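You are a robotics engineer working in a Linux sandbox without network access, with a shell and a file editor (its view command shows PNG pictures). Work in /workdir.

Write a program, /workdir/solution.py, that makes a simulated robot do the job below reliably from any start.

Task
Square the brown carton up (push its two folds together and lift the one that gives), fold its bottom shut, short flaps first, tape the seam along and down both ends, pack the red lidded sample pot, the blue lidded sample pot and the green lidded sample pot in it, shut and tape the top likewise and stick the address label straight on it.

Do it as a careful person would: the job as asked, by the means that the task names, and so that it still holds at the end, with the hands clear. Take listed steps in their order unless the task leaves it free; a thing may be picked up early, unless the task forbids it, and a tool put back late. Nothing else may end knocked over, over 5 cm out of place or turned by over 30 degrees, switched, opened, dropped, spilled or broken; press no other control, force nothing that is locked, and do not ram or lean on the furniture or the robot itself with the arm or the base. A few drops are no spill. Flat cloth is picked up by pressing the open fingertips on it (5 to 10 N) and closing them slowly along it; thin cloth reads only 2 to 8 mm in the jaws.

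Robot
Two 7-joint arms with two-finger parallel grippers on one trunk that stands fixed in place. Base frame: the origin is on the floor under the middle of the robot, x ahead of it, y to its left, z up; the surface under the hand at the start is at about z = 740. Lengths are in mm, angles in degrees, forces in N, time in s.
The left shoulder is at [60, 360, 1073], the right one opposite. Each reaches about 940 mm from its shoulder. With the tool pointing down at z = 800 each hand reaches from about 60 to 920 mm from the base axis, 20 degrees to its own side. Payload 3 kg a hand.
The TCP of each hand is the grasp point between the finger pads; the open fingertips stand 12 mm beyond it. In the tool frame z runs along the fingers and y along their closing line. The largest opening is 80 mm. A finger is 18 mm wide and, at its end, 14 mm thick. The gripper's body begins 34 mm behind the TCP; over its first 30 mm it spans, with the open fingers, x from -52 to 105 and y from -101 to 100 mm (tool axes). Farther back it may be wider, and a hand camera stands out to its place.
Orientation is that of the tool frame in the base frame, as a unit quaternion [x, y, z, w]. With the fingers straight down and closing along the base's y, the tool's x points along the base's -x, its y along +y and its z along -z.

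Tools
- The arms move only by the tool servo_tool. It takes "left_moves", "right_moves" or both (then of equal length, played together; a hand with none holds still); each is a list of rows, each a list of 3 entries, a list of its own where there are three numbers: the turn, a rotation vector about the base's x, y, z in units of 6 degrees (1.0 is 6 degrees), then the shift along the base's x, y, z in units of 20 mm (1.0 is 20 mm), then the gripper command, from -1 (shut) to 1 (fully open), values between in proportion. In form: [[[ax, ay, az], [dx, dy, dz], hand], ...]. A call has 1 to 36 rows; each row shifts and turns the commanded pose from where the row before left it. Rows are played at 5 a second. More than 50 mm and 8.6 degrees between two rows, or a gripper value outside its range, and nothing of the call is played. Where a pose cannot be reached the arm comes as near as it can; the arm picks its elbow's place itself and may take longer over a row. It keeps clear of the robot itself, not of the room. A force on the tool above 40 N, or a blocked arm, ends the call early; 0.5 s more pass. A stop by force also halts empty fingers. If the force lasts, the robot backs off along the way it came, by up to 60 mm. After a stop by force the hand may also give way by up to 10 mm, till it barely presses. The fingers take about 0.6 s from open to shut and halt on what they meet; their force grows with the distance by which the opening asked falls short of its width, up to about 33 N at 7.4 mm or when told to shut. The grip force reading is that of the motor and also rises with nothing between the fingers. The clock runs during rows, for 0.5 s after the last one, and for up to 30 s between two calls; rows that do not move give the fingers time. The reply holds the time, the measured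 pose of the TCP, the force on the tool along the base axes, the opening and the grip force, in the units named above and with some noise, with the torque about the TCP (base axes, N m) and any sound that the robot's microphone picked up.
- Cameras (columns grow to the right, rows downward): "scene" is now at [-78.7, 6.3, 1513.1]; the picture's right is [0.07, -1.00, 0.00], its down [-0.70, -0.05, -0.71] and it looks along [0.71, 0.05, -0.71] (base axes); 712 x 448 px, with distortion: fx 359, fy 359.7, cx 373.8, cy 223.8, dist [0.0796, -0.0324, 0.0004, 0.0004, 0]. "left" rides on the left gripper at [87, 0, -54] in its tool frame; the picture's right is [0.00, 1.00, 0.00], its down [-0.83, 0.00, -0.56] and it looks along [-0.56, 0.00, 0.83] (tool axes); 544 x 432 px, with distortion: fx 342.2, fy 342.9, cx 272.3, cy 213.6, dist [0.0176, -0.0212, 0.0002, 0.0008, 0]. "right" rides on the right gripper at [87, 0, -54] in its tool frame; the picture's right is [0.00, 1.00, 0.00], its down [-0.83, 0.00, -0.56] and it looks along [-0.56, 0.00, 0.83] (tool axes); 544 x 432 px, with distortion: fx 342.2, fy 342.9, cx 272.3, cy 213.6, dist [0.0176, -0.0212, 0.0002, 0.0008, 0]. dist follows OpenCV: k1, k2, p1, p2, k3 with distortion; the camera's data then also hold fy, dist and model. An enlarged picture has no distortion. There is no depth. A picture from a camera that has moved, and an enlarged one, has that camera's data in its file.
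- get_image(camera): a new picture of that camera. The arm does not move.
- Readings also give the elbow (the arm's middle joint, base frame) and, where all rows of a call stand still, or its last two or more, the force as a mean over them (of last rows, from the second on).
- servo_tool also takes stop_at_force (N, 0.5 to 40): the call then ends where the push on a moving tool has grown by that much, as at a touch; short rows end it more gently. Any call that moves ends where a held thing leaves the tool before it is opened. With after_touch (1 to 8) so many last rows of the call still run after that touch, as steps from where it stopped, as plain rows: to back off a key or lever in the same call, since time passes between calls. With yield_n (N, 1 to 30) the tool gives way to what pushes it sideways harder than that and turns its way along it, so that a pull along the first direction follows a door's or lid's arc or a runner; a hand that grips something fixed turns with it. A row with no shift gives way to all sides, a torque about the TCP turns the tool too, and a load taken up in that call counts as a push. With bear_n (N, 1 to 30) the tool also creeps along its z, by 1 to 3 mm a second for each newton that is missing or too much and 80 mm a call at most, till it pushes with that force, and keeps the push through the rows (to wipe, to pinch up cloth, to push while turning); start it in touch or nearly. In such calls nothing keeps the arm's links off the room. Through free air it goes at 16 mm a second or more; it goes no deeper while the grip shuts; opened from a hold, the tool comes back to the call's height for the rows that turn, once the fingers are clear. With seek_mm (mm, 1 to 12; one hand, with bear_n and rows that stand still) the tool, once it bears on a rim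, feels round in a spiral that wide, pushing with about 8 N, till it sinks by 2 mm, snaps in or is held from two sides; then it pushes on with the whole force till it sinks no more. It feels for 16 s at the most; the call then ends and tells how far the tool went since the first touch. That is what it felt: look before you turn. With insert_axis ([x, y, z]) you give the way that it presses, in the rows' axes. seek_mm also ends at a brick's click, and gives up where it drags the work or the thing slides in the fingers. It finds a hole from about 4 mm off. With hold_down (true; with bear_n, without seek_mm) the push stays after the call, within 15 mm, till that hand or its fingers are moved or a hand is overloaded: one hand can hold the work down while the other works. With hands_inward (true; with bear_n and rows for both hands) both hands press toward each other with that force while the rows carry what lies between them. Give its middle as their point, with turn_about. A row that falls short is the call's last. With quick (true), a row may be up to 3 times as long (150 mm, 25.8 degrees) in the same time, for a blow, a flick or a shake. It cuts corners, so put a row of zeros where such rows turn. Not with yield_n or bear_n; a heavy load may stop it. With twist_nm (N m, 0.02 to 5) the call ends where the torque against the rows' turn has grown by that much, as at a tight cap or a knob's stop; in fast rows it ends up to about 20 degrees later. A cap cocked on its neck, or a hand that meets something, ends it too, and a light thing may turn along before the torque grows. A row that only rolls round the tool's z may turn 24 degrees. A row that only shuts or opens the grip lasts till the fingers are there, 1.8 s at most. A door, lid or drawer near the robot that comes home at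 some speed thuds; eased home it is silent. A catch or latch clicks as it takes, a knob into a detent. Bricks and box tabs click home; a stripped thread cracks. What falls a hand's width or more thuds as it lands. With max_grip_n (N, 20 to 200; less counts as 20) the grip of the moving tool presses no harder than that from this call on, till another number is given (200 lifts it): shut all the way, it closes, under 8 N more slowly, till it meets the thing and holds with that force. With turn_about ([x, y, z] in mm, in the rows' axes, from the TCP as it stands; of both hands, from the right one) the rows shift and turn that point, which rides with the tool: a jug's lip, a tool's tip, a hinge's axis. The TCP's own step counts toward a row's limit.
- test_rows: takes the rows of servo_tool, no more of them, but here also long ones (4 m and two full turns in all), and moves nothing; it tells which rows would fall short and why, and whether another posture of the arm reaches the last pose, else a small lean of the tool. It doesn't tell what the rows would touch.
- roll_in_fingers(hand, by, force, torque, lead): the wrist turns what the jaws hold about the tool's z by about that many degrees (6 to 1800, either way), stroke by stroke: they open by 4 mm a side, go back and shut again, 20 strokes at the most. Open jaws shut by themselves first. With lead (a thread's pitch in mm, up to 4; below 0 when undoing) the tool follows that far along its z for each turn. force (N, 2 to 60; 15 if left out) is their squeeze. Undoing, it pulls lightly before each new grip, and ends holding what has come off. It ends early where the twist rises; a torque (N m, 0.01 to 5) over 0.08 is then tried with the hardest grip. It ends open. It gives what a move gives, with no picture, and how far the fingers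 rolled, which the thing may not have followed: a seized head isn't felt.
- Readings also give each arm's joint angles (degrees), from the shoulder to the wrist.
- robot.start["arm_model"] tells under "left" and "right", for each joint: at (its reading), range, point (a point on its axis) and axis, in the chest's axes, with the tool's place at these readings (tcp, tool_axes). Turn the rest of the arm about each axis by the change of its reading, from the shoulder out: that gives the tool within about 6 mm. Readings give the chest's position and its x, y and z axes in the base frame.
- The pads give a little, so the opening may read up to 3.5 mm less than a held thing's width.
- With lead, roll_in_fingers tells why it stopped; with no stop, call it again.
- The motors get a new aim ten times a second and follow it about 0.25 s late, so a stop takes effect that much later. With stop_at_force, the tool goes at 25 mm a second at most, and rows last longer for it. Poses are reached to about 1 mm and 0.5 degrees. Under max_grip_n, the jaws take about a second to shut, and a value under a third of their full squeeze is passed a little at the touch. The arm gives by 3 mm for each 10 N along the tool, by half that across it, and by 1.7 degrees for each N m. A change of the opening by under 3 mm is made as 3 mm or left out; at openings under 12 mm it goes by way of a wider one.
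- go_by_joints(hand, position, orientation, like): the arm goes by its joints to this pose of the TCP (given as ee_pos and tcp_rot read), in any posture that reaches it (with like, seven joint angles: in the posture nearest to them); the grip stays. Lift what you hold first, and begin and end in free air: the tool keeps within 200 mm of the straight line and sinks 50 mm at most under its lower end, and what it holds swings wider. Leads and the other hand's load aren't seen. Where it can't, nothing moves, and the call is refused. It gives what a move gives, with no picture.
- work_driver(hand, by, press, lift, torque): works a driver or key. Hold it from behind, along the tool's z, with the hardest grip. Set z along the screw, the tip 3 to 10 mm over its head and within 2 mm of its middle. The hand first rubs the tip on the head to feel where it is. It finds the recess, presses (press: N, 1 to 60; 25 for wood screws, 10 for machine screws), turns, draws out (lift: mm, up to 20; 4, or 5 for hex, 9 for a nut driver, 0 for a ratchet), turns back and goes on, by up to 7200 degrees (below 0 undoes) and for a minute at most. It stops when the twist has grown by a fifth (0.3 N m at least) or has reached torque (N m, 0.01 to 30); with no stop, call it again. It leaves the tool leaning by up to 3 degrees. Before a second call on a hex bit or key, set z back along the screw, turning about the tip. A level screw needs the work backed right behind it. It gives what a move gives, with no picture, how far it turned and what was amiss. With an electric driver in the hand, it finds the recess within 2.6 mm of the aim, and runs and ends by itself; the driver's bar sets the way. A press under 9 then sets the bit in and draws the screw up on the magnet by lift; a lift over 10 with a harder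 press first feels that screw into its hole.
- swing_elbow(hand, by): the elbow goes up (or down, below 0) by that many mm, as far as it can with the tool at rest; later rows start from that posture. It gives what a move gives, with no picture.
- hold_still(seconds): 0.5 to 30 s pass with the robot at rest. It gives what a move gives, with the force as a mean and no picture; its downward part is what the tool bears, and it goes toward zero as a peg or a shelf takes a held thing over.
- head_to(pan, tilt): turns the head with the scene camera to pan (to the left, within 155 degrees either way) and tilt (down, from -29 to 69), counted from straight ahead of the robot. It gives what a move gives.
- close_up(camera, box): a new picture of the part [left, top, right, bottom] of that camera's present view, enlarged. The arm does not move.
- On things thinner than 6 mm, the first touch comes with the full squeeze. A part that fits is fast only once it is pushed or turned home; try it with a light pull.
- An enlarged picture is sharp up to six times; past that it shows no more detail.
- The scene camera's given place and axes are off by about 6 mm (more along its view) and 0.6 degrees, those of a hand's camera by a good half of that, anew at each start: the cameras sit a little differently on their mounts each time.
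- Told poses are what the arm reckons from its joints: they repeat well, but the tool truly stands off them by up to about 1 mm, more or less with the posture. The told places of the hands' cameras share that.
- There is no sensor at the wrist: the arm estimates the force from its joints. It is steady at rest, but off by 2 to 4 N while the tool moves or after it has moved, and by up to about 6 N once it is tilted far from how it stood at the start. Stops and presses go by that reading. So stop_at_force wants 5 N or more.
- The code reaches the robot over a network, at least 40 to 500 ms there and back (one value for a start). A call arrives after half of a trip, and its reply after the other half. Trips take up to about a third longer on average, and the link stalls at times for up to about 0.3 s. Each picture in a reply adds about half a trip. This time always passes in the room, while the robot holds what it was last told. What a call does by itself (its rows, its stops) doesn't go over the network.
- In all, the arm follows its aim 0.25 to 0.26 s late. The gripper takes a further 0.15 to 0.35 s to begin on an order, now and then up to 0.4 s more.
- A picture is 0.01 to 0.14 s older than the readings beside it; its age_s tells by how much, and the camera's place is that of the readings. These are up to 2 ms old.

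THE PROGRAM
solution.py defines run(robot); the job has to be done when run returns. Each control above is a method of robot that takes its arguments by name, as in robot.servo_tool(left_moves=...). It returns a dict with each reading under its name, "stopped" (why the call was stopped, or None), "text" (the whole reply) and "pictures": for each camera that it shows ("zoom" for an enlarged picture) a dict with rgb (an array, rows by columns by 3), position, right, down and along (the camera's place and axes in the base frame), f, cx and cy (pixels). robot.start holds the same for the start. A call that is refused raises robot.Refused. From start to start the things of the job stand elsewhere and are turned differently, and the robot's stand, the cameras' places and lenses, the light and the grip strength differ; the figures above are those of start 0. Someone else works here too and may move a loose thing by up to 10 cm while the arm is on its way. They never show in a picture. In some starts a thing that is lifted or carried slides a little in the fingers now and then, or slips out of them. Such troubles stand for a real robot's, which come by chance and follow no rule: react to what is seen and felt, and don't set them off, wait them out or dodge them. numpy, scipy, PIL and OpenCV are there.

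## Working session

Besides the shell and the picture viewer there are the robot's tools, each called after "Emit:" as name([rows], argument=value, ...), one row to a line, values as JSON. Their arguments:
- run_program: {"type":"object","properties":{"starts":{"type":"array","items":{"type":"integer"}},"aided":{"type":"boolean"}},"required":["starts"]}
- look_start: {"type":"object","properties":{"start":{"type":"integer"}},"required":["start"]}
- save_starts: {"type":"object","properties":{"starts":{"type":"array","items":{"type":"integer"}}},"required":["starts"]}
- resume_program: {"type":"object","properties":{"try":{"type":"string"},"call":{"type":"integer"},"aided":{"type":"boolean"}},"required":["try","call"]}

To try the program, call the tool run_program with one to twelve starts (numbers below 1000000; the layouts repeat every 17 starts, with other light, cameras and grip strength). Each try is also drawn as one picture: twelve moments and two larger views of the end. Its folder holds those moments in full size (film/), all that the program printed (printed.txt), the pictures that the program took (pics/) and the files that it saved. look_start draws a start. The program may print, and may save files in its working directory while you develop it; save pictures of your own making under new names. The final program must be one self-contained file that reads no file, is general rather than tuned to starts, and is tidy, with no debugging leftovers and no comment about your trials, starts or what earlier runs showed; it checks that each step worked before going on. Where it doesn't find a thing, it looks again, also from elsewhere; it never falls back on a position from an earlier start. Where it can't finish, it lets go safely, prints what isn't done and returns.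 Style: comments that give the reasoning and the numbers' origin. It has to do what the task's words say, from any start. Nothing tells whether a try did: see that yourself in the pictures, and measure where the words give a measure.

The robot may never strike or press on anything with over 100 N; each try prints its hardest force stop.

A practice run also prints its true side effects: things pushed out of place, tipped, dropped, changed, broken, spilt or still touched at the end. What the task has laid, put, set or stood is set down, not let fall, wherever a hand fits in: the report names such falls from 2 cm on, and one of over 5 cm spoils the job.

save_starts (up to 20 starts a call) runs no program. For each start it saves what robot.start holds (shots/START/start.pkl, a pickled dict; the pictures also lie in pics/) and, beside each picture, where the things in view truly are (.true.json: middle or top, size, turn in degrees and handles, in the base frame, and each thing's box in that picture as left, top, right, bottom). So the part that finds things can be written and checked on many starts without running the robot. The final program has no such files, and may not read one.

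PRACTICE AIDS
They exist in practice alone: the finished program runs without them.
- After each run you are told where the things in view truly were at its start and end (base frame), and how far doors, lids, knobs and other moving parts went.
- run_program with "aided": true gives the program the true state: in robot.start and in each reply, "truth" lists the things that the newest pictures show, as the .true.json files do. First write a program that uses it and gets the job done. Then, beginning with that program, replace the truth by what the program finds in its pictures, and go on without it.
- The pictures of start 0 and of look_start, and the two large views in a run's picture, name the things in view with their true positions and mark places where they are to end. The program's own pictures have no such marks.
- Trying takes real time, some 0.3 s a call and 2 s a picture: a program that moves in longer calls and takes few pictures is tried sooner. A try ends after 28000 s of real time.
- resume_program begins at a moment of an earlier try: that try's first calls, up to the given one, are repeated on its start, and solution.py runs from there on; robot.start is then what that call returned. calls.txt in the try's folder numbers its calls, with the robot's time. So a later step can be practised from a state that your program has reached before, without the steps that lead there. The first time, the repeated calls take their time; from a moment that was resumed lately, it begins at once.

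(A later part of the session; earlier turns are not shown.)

Emit:
run_program(starts=[6,3,14,15,16], aided=true)

```text
start 6: the program ran to its end; ended at 752 s after 346 calls; force stops 0; side effects: none; picture: runs/083_start6/film.png
truly, at the start (base frame, mm): brown carton middle [690.0, 52.0, 742.0], turned -93.0 degrees; red lidded sample pot middle [574.0, -245.0, 770.0], turned -87.0 degrees; brown carton inside top [641.0, 54.0, 813.0], turned -93.0 degrees; blue lidded sample pot middle [654.0, -240.0, 770.0], turned -87.0 degrees; green lidded sample pot middle [734.0, -236.0, 770.0], turned -87.0 degrees; address label middle [723.0, 316.0, 823.0], turned -128.0 degrees; brown carton left bottom flap middle [605.0, 86.0, 748.0], turned to 0.0 degrees (shut 90.0, open 0.0); brown carton front bottom flap middle [599.0, 56.0, 742.0], turned to 0.0 degrees (shut 90.0, open 0.0); brown carton left wall middle [692.0, 82.0, 748.0], turned to 2.0 degrees (shut 90.0, open 0.0); label feeder middle [749.0, 296.0, 785.0], turned -128.0 degrees; red tape gun middle [699.0, -362.0, 777.0], turned 3.0 degrees; brown carton back bottom flap middle [593.0, -83.0, 751.0], turned to 0.0 degrees (shut 90.0, open 0.0); brown carton right bottom flap middle [595.0, -114.0, 744.0], turned to -0.0 degrees (shut 90.0, open 0.0); sample board middle [704.0, -322.0, 744.0], turned -87.0 degrees; brown carton right wall middle [682.0, -118.0, 744.0], turned to 2.0 degrees (shut 90.0, open 0.0); label board middle [737.0, 306.0, 744.0], turned -128.0 degrees
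truly, at the end (base frame, mm): brown carton middle [606.0, -97.0, 797.0], turned 179.0 degrees; address label middle [603.0, 6.0, 855.0], turned -91.0 degrees; brown carton front top flap middle [607.0, -61.0, 853.0], turned to 90.2 degrees (shut 90.0, open 0.0); brown carton right top flap middle [538.0, -22.0, 849.0], turned to 89.9 degrees (shut 90.0, open 0.0); brown carton left top flap middle [670.0, -28.0, 849.0], turned to 89.9 degrees (shut 90.0, open 0.0); brown carton back top flap middle [602.0, 11.0, 853.0], turned to 90.2 degrees (shut 90.0, open 0.0); brown carton right wall middle [502.0, -23.0, 797.0], turned to 87.2 degrees (shut 90.0, open 0.0); label feeder middle [749.0, 296.0, 785.0], turned -128.0 degrees; brown carton left wall middle [706.0, -27.0, 797.0], turned to 87.2 degrees (shut 90.0, open 0.0); red tape gun middle [697.0, -365.0, 777.0], turned 3.0 degrees; label board middle [737.0, 306.0, 744.0], turned -128.0 degrees; brown carton back wall middle [602.0, 47.0, 797.0], turned to 92.8 degrees (shut 90.0, open 0.0); sample board middle [705.0, -323.0, 744.0], turned -87.0 degrees; brown carton back bottom flap middle [602.0, 11.0, 742.0], turned to 90.0 degrees (shut 90.0, open 0.0)
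truly, parts that move: brown carton left bottom flap turns from 90 (shut) to 0 (open) degrees: 0 at the start, 0 to 172 on the way, 89.7 at the end; brown carton front bottom flap turns from 90 (shut) to 0 (open) degrees: 0 at the start, -0.1 to 90.4 on the way, 90 at the end; brown carton left wall turns from 90 (shut) to 0 (open) degrees: 2 at the start, 2 to 135 on the way, 87.2 at the end; brown carton back bottom flap turns from 90 (shut) to 0 (open) degrees: 0 at the start, 0 to 90.4 on the way, 90 at the end; brown carton right bottom flap turns from 90 (shut) to 0 (open) degrees: -0 at the start, -0 to 172 on the way, 89.7 at the end; brown carton right wall turns from 90 (shut) to 0 (open) degrees: 2 at the start, 2 to 135 on the way, 87.2 at the end; brown carton back wall turns from 90 (shut) to 0 (open) degrees: 178 at the start, 45 to 178 on the way, 92.8 at the end; brown carton right top flap turns from 90 (shut) to 0 (open) degrees: -0 at the start, -110.9 to 136.2 on the way, 89.9 at the end
! gone tape gun [ 602.8 -383.9 0.6] err [-3.2 3.1 -3.4] q 0.19 d 2.6
! SHORT 343 ('park', 818) ['d as far as the arm can: row 12 (row 12: joint 6, 7 at its end (1 is at the shoulder); short by 13.0 mm and 8.0 degrees)'] [88.0, 5.9, -67.1, 115.5, 155.4, -32.7, -209.1] [1.7, 45.2, 28.2, 89.5, 11.2, 57.1, -111.5]
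! SHORT 344 ('park', 818) ['ed as far as the arm can: row 12 (row 12: joint 6, 7 at its end (1 is at the shoulder); short by 4.0 mm and 5.0 degrees)'] [77.5, -2.2, -63.4, 119.2, 148.7, -32.7, -208.6] [-19.5, 1.8, 28.4, 115.6, 25.6, 75.4, -113.1]
FAILED 11 (Failed('a pose was out of reach'), [794, 805, 818, 1654, 1696, 195])

start 3: the program ran to its end; ended at 940 s after 433 calls; force stops 0; side effects: none; picture: runs/083_start3/film.png
truly, at the start (base frame, mm): brown carton middle [703.0, 80.0, 742.0], turned -97.0 degrees; red lidded sample pot middle [573.0, -248.0, 769.0], turned -90.0 degrees; brown carton inside top [654.0, 86.0, 813.0], turned -97.0 degrees; blue lidded sample pot middle [653.0, -249.0, 769.0], turned -90.0 degrees; green lidded sample pot middle [733.0, -249.0, 769.0], turned -90.0 degrees; address label middle [633.0, 302.0, 823.0], turned -87.0 degrees; label feeder middle [666.0, 304.0, 785.0], turned -87.0 degrees; label board middle [650.0, 303.0, 744.0], turned -87.0 degrees; brown carton left bottom flap middle [620.0, 121.0, 748.0], turned to 0.0 degrees (shut 90.0, open 0.0); brown carton front bottom flap middle [612.0, 92.0, 742.0], turned to 0.0 degrees (shut 90.0, open 0.0); brown carton right bottom flap middle [594.0, -78.0, 744.0], turned to -0.0 degrees (shut 90.0, open 0.0); brown carton left wall middle [707.0, 110.0, 748.0], turned to 2.0 degrees (shut 90.0, open 0.0); brown carton back bottom flap middle [594.0, -47.0, 751.0], turned to 0.0 degrees (shut 90.0, open 0.0); red tape gun middle [691.0, -373.0, 777.0], turned 0.0 degrees; brown carton right wall middle [681.0, -89.0, 744.0], turned to 2.0 degrees (shut 90.0, open 0.0); sample board middle [698.0, -334.0, 744.0], turned -90.0 degrees
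truly, at the end (base frame, mm): brown carton middle [645.0, -97.0, 797.0], turned 173.0 degrees; address label middle [652.0, 6.0, 855.0], turned -97.0 degrees; label feeder middle [666.0, 304.0, 785.0], turned -87.0 degrees; red tape gun middle [704.0, -383.0, 777.0], turned -1.0 degrees; label board middle [650.0, 303.0, 744.0], turned -87.0 degrees; brown carton front top flap middle [649.0, -61.0, 853.0], turned to 90.2 degrees (shut 90.0, open 0.0); sample board middle [698.0, -334.0, 744.0], turned -90.0 degrees; brown carton right top flap middle [584.0, -16.0, 849.0], turned to 89.9 degrees (shut 90.0, open 0.0); brown carton left top flap middle [716.0, -34.0, 849.0], turned to 89.9 degrees (shut 90.0, open 0.0); brown carton back top flap middle [651.0, 11.0, 853.0], turned to 90.2 degrees (shut 90.0, open 0.0); brown carton right wall middle [549.0, -13.0, 797.0], turned to 87.2 degrees (shut 90.0, open 0.0); brown carton front bottom flap middle [649.0, -61.0, 742.0], turned to 90.0 degrees (shut 90.0, open 0.0); brown carton back wall middle [655.0, 47.0, 797.0], turned to 92.8 degrees (shut 90.0, open 0.0); brown carton left wall middle [751.0, -36.0, 797.0], turned to 87.2 degrees (shut 90.0, open 0.0)
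truly, parts that move: brown carton left bottom flap turns from 90 (shut) to 0 (open) degrees: 0 at the start, 0 to 172 on the way, 89.7 at the end; brown carton front bottom flap turns from 90 (shut) to 0 (open) degrees: 0 at the start, -0.1 to 90.3 on the way, 90 at the end; brown carton right bottom flap turns from 90 (shut) to 0 (open) degrees: -0 at the start, -0 to 172 on the way, 89.7 at the end; brown carton left wall turns from 90 (shut) to 0 (open) degrees: 2 at the start, 2 to 135 on the way, 87.2 at the end; brown carton back bottom flap turns from 90 (shut) to 0 (open) degrees: 0 at the start, 0 to 90.4 on the way, 90 at the end; brown carton right wall turns from 90 (shut) to 0 (open) degrees: 2 at the start, 2 to 135 on the way, 87.2 at the end; brown carton back wall turns from 90 (shut) to 0 (open) degrees: 178 at the start, 45 to 178 on the way, 92.8 at the end; brown carton right top flap turns from 90 (shut) to 0 (open) degrees: -0 at the start, -108.7 to 134.1 on the way, 89.9 at the end
!  look turn_over end [648.9 -33.2 -1.3 89.8] err [-0.6 -4.2 -0.2 -0.2] <<< q 0.39
! gone green pot [ 730.9 -249.9 0. ] err [53.9 8.1 0. ] <<< q 0.01 d 1.0
Trying again: the tape does not run from wall to wall in one piece.
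The label lies 1 degrees off the line of the carton.
Done.

start 14: the program ran to its end; ended at 844 s after 355 calls; force stops 0; side effects: none; picture: runs/083_start14/film.png
truly, at the start (base frame, mm): brown carton middle [697.0, 70.0, 742.0], turned -97.0 degrees; red lidded sample pot middle [572.0, -253.0, 769.0], turned -90.0 degrees; brown carton inside top [648.0, 76.0, 813.0], turned -97.0 degrees; blue lidded sample pot middle [652.0, -253.0, 769.0], turned -90.0 degrees; green lidded sample pot middle [732.0, -254.0, 769.0], turned -90.0 degrees; address label middle [706.0, 328.0, 823.0], turned -80.0 degrees; brown carton left bottom flap middle [615.0, 111.0, 748.0], turned to 0.0 degrees (shut 90.0, open 0.0); label feeder middle [738.0, 334.0, 785.0], turned -80.0 degrees; brown carton front bottom flap middle [607.0, 81.0, 742.0], turned to 0.0 degrees (shut 90.0, open 0.0); red tape gun middle [690.0, -378.0, 777.0], turned 0.0 degrees; label board middle [723.0, 331.0, 744.0], turned -80.0 degrees; brown carton left wall middle [701.0, 100.0, 748.0], turned to 2.0 degrees (shut 90.0, open 0.0); sample board middle [697.0, -339.0, 744.0], turned -90.0 degrees; brown carton left top flap middle [788.0, 89.0, 748.0], turned to 0.0 degrees (shut 90.0, open 0.0); brown carton back bottom flap middle [589.0, -58.0, 751.0], turned to 0.0 degrees (shut 90.0, open 0.0); brown carton front top flap middle [788.0, 58.0, 742.0], turned to 0.0 degrees (shut 90.0, open 0.0)
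truly, at the end (base frame, mm): brown carton middle [650.0, -105.0, 797.0], turned 174.0 degrees; address label middle [656.0, -4.0, 855.0], turned -96.0 degrees; red tape gun middle [687.0, -380.0, 777.0], turned -1.0 degrees; label feeder middle [738.0, 334.0, 785.0], turned -80.0 degrees; brown carton front top flap middle [653.0, -70.0, 853.0], turned to 90.2 degrees (shut 90.0, open 0.0); sample board middle [696.0, -339.0, 744.0], turned -90.0 degrees; label board middle [723.0, 331.0, 744.0], turned -80.0 degrees; brown carton right top flap middle [588.0, -26.0, 849.0], turned to 89.9 degrees (shut 90.0, open 0.0); brown carton left top flap middle [719.0, -41.0, 849.0], turned to 89.9 degrees (shut 90.0, open 0.0); brown carton back top flap middle [654.0, 3.0, 853.0], turned to 90.2 degrees (shut 90.0, open 0.0); brown carton right wall middle [552.0, -24.0, 797.0], turned to 87.2 degrees (shut 90.0, open 0.0); brown carton left wall middle [755.0, -43.0, 797.0], turned to 87.2 degrees (shut 90.0, open 0.0)
truly, parts that move: brown carton left bottom flap turns from 90 (shut) to 0 (open) degrees: 0 at the start, 0 to 172 on the way, 89.7 at the end; brown carton front bottom flap turns from 90 (shut) to 0 (open) degrees: 0 at the start, -0.4 to 90.4 on the way, 90 at the end; brown carton left wall turns from 90 (shut) to 0 (open) degrees: 2 at the start, 2 to 135 on the way, 87.2 at the end; brown carton left top flap turns from 90 (shut) to 0 (open) degrees: 0 at the start, -105.4 to 133.7 on the way, 89.9 at the end; brown carton back bottom flap turns from 90 (shut) to 0 (open) degrees: 0 at the start, 0 to 90.4 on the way, 90 at the end; brown carton front top flap turns from 90 (shut) to 0 (open) degrees: 0 at the start, -123.7 to 90.3 on the way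, 90.2 at the end; brown carton right bottom flap turns from 90 (shut) to 0 (open) degrees: -0 at the start, -0 to 172 on the way, 89.7 at the end; brown carton right wall turns from 90 (shut) to 0 (open) degrees: 2 at the start, 2 to 135 on the way, 87.2 at the end
The label lies 0 degrees off the line of the carton.
Done.

start 15: the program ran to its end; ended at 762 s after 355 calls; force stops 0; side effects: none; picture: runs/083_start15/film.png
truly, at the start (base frame, mm): brown carton middle [735.0, 50.0, 742.0], turned -86.0 degrees; red lidded sample pot middle [574.0, -250.0, 770.0], turned -85.0 degrees; brown carton inside top [686.0, 46.0, 813.0], turned -86.0 degrees; blue lidded sample pot middle [654.0, -243.0, 770.0], turned -85.0 degrees; green lidded sample pot middle [733.0, -236.0, 770.0], turned -85.0 degrees; address label middle [646.0, 283.0, 823.0], turned -94.0 degrees; red tape gun middle [703.0, -364.0, 777.0], turned 5.0 degrees; brown carton right bottom flap middle [660.0, -126.0, 744.0], turned to -0.0 degrees (shut 90.0, open 0.0); sample board middle [706.0, -324.0, 744.0], turned -85.0 degrees; brown carton back bottom flap middle [654.0, -96.0, 751.0], turned to 0.0 degrees (shut 90.0, open 0.0); brown carton right wall middle [748.0, -120.0, 744.0], turned to 2.0 degrees (shut 90.0, open 0.0); label feeder middle [679.0, 281.0, 785.0], turned -94.0 degrees; brown carton back wall middle [745.0, -90.0, 751.0], turned to 178.0 degrees (shut 90.0, open 0.0); label board middle [663.0, 282.0, 744.0], turned -94.0 degrees; brown carton back top flap middle [837.0, -83.0, 751.0], turned to 0.0 degrees (shut 90.0, open 0.0); brown carton left bottom flap middle [646.0, 73.0, 748.0], turned to 0.0 degrees (shut 90.0, open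 0.0)
truly, at the end (base frame, mm): brown carton middle [610.0, -104.0, 797.0], turned -180.0 degrees; address label middle [646.0, 283.0, 823.0], turned -94.0 degrees; label feeder middle [679.0, 281.0, 785.0], turned -94.0 degrees; red tape gun middle [701.0, -359.0, 777.0], turned 5.0 degrees; brown carton front top flap middle [610.0, -68.0, 853.0], turned to 90.2 degrees (shut 90.0, open 0.0); label board middle [663.0, 282.0, 744.0], turned -94.0 degrees; sample board middle [706.0, -324.0, 744.0], turned -85.0 degrees; brown carton right top flap middle [541.0, -31.0, 849.0], turned to 90.0 degrees (shut 90.0, open 0.0); brown carton left top flap middle [673.0, -33.0, 849.0], turned to 90.0 degrees (shut 90.0, open 0.0); brown carton back top flap middle [604.0, 4.0, 853.0], turned to 90.3 degrees (shut 90.0, open 0.0); brown carton right wall middle [505.0, -32.0, 797.0], turned to 87.2 degrees (shut 90.0, open 0.0); brown carton left wall middle [709.0, -32.0, 797.0], turned to 87.2 degrees (shut 90.0, open 0.0); brown carton back wall middle [603.0, 40.0, 797.0], turned to 92.8 degrees (shut 90.0, open 0.0)
truly, parts that move: brown carton right bottom flap turns from 90 (shut) to 0 (open) degrees: -0 at the start, -0 to 172 on the way, 89.7 at the end; brown carton back bottom flap turns from 90 (shut) to 0 (open) degrees: 0 at the start, 0 to 90.4 on the way, 90 at the end; brown carton right wall turns from 90 (shut) to 0 (open) degrees: 2 at the start, 2 to 135 on the way, 87.2 at the end; brown carton back wall turns from 90 (shut) to 0 (open) degrees: 178 at the start, 45 to 178 on the way, 92.8 at the end; brown carton back top flap turns from 90 (shut) to 0 (open) degrees: 0 at the start, -124.3 to 90.4 on the way, 90.3 at the end; brown carton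 left bottom flap turns from 90 (shut) to 0 (open) degrees: 0 at the start, 0 to 172 on the way, 89.7 at the end; brown carton left wall turns from 90 (shut) to 0 (open) degrees: 2 at the start, 2 to 135 on the way, 87.2 at the end; brown carton front bottom flap turns from 90 (shut) to 0 (open) degrees: 0 at the start, -0.1 to 90.4 on the way, 90 at the end
!  look turn_over end [650.7 -34.2 -2.9 89.4] err [ 0.2 -4.7 -0.6 -0.6] <<< q 0.40
! SHORT 323 ('stick_label', 1497) ['roached as far as the arm can: row 1 (row 1: joint 5 at its end (1 is at the shoulder); short by 3.0 mm and 0.0 degrees)'] [-77.6, 57.2, 70.5, 148.0, -163.7, 48.7, 23.8] [-13.2, -8.5, 16.1, 126.6, 2.9, 61.7, 1.5]
Trying again: a pose was out of reach.
! SHORT 337 ('stick_label', 1497) ['roached as far as the arm can: row 1 (row 1: joint 5 at its end (1 is at the shoulder); short by 6.0 mm and 0.0 degrees)'] [-76.8, 54.3, 70.7, 148.3, -163.6, 48.0, 26.4] [-9.2, -8.4, 12.3, 126.8, 2.3, 61.4, 1.9]
Trying again: a pose was out of reach.
! SHORT 351 ('stick_label', 1497) ['roached as far as the arm can: row 3 (row 3: joint 5 at its end (1 is at the shoulder); short by 7.0 mm and 0.0 degrees)'] [-76.1, 58.6, 69.6, 146.3, -163.6, 49.1, 22.7] [-8.7, -8.3, 11.8, 126.6, 2.2, 61.8, 1.9]
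FAILED 11 (Failed(Failed('a pose was out of reach')), [795, 43])

start 16: the program ran to its end; ended at 849 s after 379 calls; force stops 0; side effects: none; picture: runs/083_start16/film.png
truly, at the start (base frame, mm): brown carton middle [692.0, 73.0, 742.0], turned -87.0 degrees; red lidded sample pot middle [574.0, -241.0, 770.0], turned -90.0 degrees; brown carton inside top [643.0, 70.0, 813.0], turned -87.0 degrees; blue lidded sample pot middle [654.0, -241.0, 770.0], turned -90.0 degrees; green lidded sample pot middle [734.0, -240.0, 770.0], turned -90.0 degrees; address label middle [684.0, 306.0, 823.0], turned -100.0 degrees; label feeder middle [717.0, 300.0, 785.0], turned -100.0 degrees; red tape gun middle [693.0, -365.0, 777.0], turned 0.0 degrees; brown carton left bottom flap middle [604.0, 99.0, 748.0], turned to 0.0 degrees (shut 90.0, open 0.0); brown carton left wall middle [691.0, 103.0, 748.0], turned to 2.0 degrees (shut 90.0, open 0.0); sample board middle [700.0, -325.0, 744.0], turned -90.0 degrees; label board middle [701.0, 303.0, 744.0], turned -100.0 degrees; brown carton front bottom flap middle [601.0, 68.0, 742.0], turned to 0.0 degrees (shut 90.0, open 0.0); brown carton left top flap middle [778.0, 107.0, 748.0], turned to 0.0 degrees (shut 90.0, open 0.0); brown carton front top flap middle [784.0, 77.0, 742.0], turned to 0.0 degrees (shut 90.0, open 0.0); carton leaflet middle [925.0, 181.0, 873.0], turned -88.0 degrees
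truly, at the end (base frame, mm): brown carton middle [659.0, -94.0, 797.0], turned 179.0 degrees; address label middle [655.0, 9.0, 855.0], turned -91.0 degrees; red tape gun middle [693.0, -367.0, 777.0], turned 0.0 degrees; label feeder middle [717.0, 300.0, 785.0], turned -100.0 degrees; sample board middle [700.0, -326.0, 744.0], turned -90.0 degrees; brown carton front top flap middle [660.0, -58.0, 853.0], turned to 90.2 degrees (shut 90.0, open 0.0); label board middle [701.0, 303.0, 744.0], turned -100.0 degrees; brown carton right top flap middle [591.0, -20.0, 849.0], turned to 89.9 degrees (shut 90.0, open 0.0); brown carton left top flap middle [723.0, -24.0, 849.0], turned to 89.9 degrees (shut 90.0, open 0.0); brown carton right wall middle [555.0, -21.0, 797.0], turned to 87.3 degrees (shut 90.0, open 0.0); brown carton back top flap middle [654.0, 14.0, 853.0], turned to 90.3 degrees (shut 90.0, open 0.0); brown carton back wall middle [654.0, 50.0, 797.0], turned to 92.7 degrees (shut 90.0, open 0.0)
truly, parts that move: brown carton left bottom flap turns from 90 (shut) to 0 (open) degrees: 0 at the start, 0 to 172 on the way, 89.7 at the end; brown carton left wall turns from 90 (shut) to 0 (open) degrees: 2 at the start, 2 to 135 on the way, 87.3 at the end; brown carton front bottom flap turns from 90 (shut) to 0 (open) degrees: 0 at the start, -0.2 to 90.4 on the way, 90 at the end; brown carton left top flap turns from 90 (shut) to 0 (open) degrees: 0 at the start, -108.4 to 137 on the way, 89.9 at the end; brown carton front top flap turns from 90 (shut) to 0 (open) degrees: 0 at the start, -124.7 to 90.3 on the way, 90.2 at the end; brown carton right bottom flap turns from 90 (shut) to 0 (open) degrees: -0 at the start, -0.1 to 172 on the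 way, 89.7 at the end; brown carton back bottom flap turns from 90 (shut) to 0 (open) degrees: 0 at the start, 0 to 90.4 on the way, 90 at the end; brown carton right wall turns from 90 (shut) to 0 (open) degrees: 2 at the start, 2 to 135 on the way, 87.3 at the end
Trying again: the carton stayed flat.
!   slid gun aside [-0.9 -0.1  6.2] y -0 22.0 FL [ 1.3 -1.3 12.8] [603.0, -90.0, 866.0]
The label lies 0 degrees off the line of the carton.
Done.
```

```bash
cd /workdir && wc -l src/*.py && cat src/a_base.py
```

```text
  223 src/a_base.py
  511 src/b_eyes.py
  812 src/c_job.py
  183 src/dev.py
 1729 total
"""Squares a flat carton, tapes its bottom, packs three pots, tapes its top and labels it.

Lengths are in mm, angles in degrees, forces in N.
"""
from collections import namedtuple
from dataclasses import dataclass, replace
from itertools import product

import cv2
import numpy as np
from scipy.spatial.transform import Rotation

X, Y, Z = np.eye(3)
SIDE = {'left': 1, 'right': -1}      # sign of y on each hand's own side

TABLE = 740.0
BOARD_TOP = TABLE + 8

# The carton, as measured: inside length and width, card thickness, flap height, and the distance
# of the flaps' creases from the middle of the walls (the short flaps fold in under the long ones).
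LENGTH, WIDTH, CARD, FLAP = 200.0, 140.0, 3.5, 70.0
LONG_CREASE, SHORT_CREASE = 55.5, 51.75
HALF_L, HALF_W = (LENGTH + CARD) / 2, (WIDTH + CARD) / 2      # from the axis to the creases
CREASE_Z = {'flaps': TABLE + 71 + 2 * LONG_CREASE, 'bottom': TABLE + CARD / 2 + 2 * LONG_CREASE}
FLAT_LEFT, FLAT_RIGHT = -101.0, 241.0     # the flat carton's folds, from the middle of its lower wall

POT_RADIUS, POT_HEIGHT = 24.0, 43.0
HANDLE_HEIGHT = 29.0                      # of the middle of the tape gun's handle where it lies
FEEDER_TOP = BOARD_TOP + 75
LABEL_LENGTH, LABEL_WIDTH = 100.0, 76.0

# The gripper: the fingertips stand TIP beyond the TCP and are 2 * FINGER wide and THICK thick.
TIP, FINGER, THICK = 12.5, 9.0, 14.0
CAMERA_AT = np.array([87.0, 0, -54])


class Failed(Exception):
    """A step did not go as planned."""


def require(condition, trouble):
    if not condition:
        raise Failed(trouble)


# ---------------------------------------------------------------------------------------- geometry

def vec(*values):
    return np.array(values, float)


def unit(v):
    return np.asarray(v, float) / np.linalg.norm(v)


def cosd(angle):
    return np.cos(np.radians(angle))


def sind(angle):
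    return np.sin(np.radians(angle))


def rot(axis, angle):
    return Rotation.from_rotvec(np.radians(angle) * axis).as_matrix()


def turn_of(R):
    """Rotation vector in degrees."""
    return np.degrees(Rotation.from_matrix(R).as_rotvec())


def nearest(angle, wanted, period):
    """The angle, changed by whole periods to lie as near as it can to the wanted one."""
    return wanted + (angle - wanted + period / 2) % period - period / 2


def steps(first, last, step):
    return np.linspace(first, last, max(2, int(np.ceil(abs(last - first) / step)) + 1))


def down(camera):
    """Fingers straight down, with the hand camera (the tool's x) on the given level side."""
    return np.column_stack([camera, np.cross(-Z, camera), -Z])


def leaning(side, angle, camera):
    """As down(), with the wrist leaning to the left (side 1) or right (side -1)."""
    return rot(X, -side * angle) @ down(camera)


DOWN = down(-X)

# A waypoint of the TCP; what is left out stays as it was.
Pose = namedtuple('Pose', 'p R gap', defaults=(None, None, None))


class Frame:
    """Axes that stand on the table, turned by yaw about the vertical."""

    def __init__(self, origin, yaw):
        self.origin, self.R = np.asarray(origin, float), rot(Z, yaw)

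    def point(self, x, y, z):
        return self.origin + self.R @ vec(x, y, z)

    def local(self, point):
        return self.R.T @ (point - self.origin)

    def tips(self, at, R, gap, x=0.0, y=0.0):
        """The pose that brings the point (x, y) of the fingertips' plane to a place in this frame."""
        R = self.R @ R
        return Pose(self.point(*at) - R @ vec(x, y, TIP), R, gap)


def shifted(pose, by):
    return pose._replace(p=pose.p + by)


# -------------------------------------------------------------------------------------------- arms

class Arms:
    """Moves the hands through waypoints and keeps track of what they were last told."""

    def __init__(self, robot):
        self.robot = robot
        self.read = robot.start
        self.sounds = []
        self.aim = {hand: Pose(self.place(hand), self.attitude(hand), 80.0) for hand in SIDE}

    def place(self, hand):
        return np.array(self.read[hand + '_ee_pos'], float)

    def attitude(self, hand):
        return Rotation.from_quat(self.read[hand + '_tcp_rot']).as_matrix()

    def force(self, hand):
        return np.array(self.read[hand + '_force'], float)

    def torque(self, hand):
        return np.array(self.read[hand + '_wrist_torque'], float)

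    def gap(self, hand):
        return self.read[hand + '_finger_gap']

    def call(self, tool, **arguments):
        self.read = getattr(self.robot, tool)(**arguments)
        for line in self.read['text'].split('\n'):
            if line.startswith('heard:'):
                self.sounds += [sound.strip() for sound in line[6:].split(',')]
        return self.read

    def adopt(self, hand):
        """Takes the measured pose for the commanded one, as the robot does after a stop."""
        self.aim[hand] = Pose(self.place(hand), self.attitude(hand), self.aim[hand].gap)

    def reached(self, hand, pose, first, last):
        """How far the hand has come on a path: the value for which pose(value) is nearest to it."""
        return min(steps(first, last, 1), key=lambda value: np.linalg.norm(pose(value).p - self.place(hand)))

    def unwind(self, hand, limit):
        """Near the shoulder, the arm's first and third joints wind up against each other till one of
        them is at its end. Past the limit they are turned back, which needs free air round the hand."""
        joints, aim = self.read[hand + '_joint angles'], self.aim[hand]
        if max(abs(joints[0]), abs(joints[2])) > limit:
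            self.call('go_by_joints', hand=hand, position=aim.p.tolist(), like=[0, 0, 0, joints[3], 0, 60, joints[6]],
                      orientation=Rotation.from_matrix(aim.R).as_quat().tolist())
        if np.linalg.norm(self.place(hand) - aim.p) > 2.5:
            self.adopt(hand)

    def move(self, step=40, turn=8, may_stop=False, **arguments):
        """Plays left= and/or right= (a Pose or a list of them) in rows of at most step mm and turn
        degrees. Returns whether the robot stopped early, which is an error unless may_stop is set."""
        paths = {hand: arguments.pop(hand) for hand in SIDE if hand in arguments}
        paths = {hand: [path] if isinstance(path, Pose) else path for hand, path in paths.items()}
        aim, rows = dict(self.aim), {hand: [] for hand in paths}
        for index in range(max(map(len, paths.values()))):
            goals = {}
            for hand, path in paths.items():
                given = path[index] if index < len(path) else Pose()
                goals[hand] = Pose(*(old if new is None else new for old, new in zip(aim[hand], given)))
            count = max(self._rows_needed(aim[hand], goals[hand], step, turn) for hand in paths)
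            for hand in paths:
                rows[hand] += self._rows(aim[hand], goals[hand], count)
            aim.update(goals)
        for first in range(0, max(map(len, rows.values())), 36):
            batch = {hand + '_moves': rows[hand][first:first + 36] for hand in paths}
            reply = self.call('servo_tool', **batch, **arguments)
            short = 'short by' in reply['text']
            if reply['stopped'] or short:
                self.aim = aim
                for hand in SIDE if reply['stopped'] else paths:      # a stop also slackens the other hand
                    self.adopt(hand)
                if short or not may_stop:
                    raise Failed(reply['stopped'] or 'a pose was out of reach')
                return True
        self.aim = aim
        return False

    def both(self, pose, values, **arguments):
        """Moves both hands through pose(side, value) for each of the values."""
        paths = {hand: [pose(side, *np.atleast_1d(value)) for value in values] for hand, side in SIDE.items()}
        return self.move(**paths, **arguments)

    def nudge(self, hand, by, **arguments):
        return self.move(**{hand: shifted(self.aim[hand], by)}, **arguments)

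    @staticmethod
    def _rows_needed(start, goal, step, turn):
        angle = np.linalg.norm(turn_of(goal.R @ DOWN.T) - turn_of(start.R @ DOWN.T))
        return max(1, int(np.ceil(max(np.linalg.norm(goal.p - start.p) / step, angle / turn) - 1e-6)))

    @staticmethod
    def _rows(start, goal, count):
        # Attitudes are blended as turns away from DOWN, so the wrist always rolls through the middle
        # of its range and never the other way round into its stop.
        turns = np.linspace(turn_of(start.R @ DOWN.T), turn_of(goal.R @ DOWN.T), count + 1)
        attitudes = Rotation.from_rotvec(np.radians(turns))
        turns = np.degrees((attitudes[1:] * attitudes[:-1].inv()).as_rotvec())
        shift = (goal.p - start.p) / count
        return [[(turn / 6).tolist(), (shift / 20).tolist(), goal.gap / 40 - 1] for turn in turns]
```

```bash
cd /workdir && cat mk && cat lg && ls runs | tail -20
```

```text
#!/bin/bash
# mk [truth] [stop=N] [from RUN STAGE] | final
cd /workdir
python3 - "$@" <<'P'
import sys,json,glob,pickle
a=sys.argv[1:]; cfg={}
src=''.join(open('src/'+f).read() for f in ('a_base.py','b_eyes.py','c_job.py'))
if 'final' not in a: src+=open('src/dev.py').read()
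for i,x in enumerate(a):
    if x in('truth','joints','quiet'): cfg[x]=1
    if '=' in x: k,v=x.split('='); cfg[k]=float(v)
    if x=='from':
        r=(a[i+1]+':*').split(':'); d=glob.glob('runs/%03d_start%s'%(int(r[0]),r[1]))[0]; cfg['state']='/workdir/%s/state%02d.pkl'%(d,int(a[i+2]))
        print('resume',d[5:],'call',pickle.load(open(cfg['state'],'rb'))['n'])
json.dump(cfg,open('cfg.json','w')); open('solution.py','w').write(src); compile(src,'s','exec')
P
#!/bin/bash
# lg run_start from_stage [n lines]
awk -v s="$2" '$1==s && $0 !~ /^ / {p=1} p' /workdir/runs/$1/log.txt | grep -v "   park" | sed 's/ tilt 90//; s/  */ /g' | cut -c1-${4:-200} | head -${3:-12}
068_start6
069_start10
070_start10
071_start10
072_start10
073_start10
074_start10
075_start10
076_start10
077_start10
078_start6
079_start6
080_start6
081_start6
082_start6
083_start14
083_start15
083_start16
083_start3
083_start6
```

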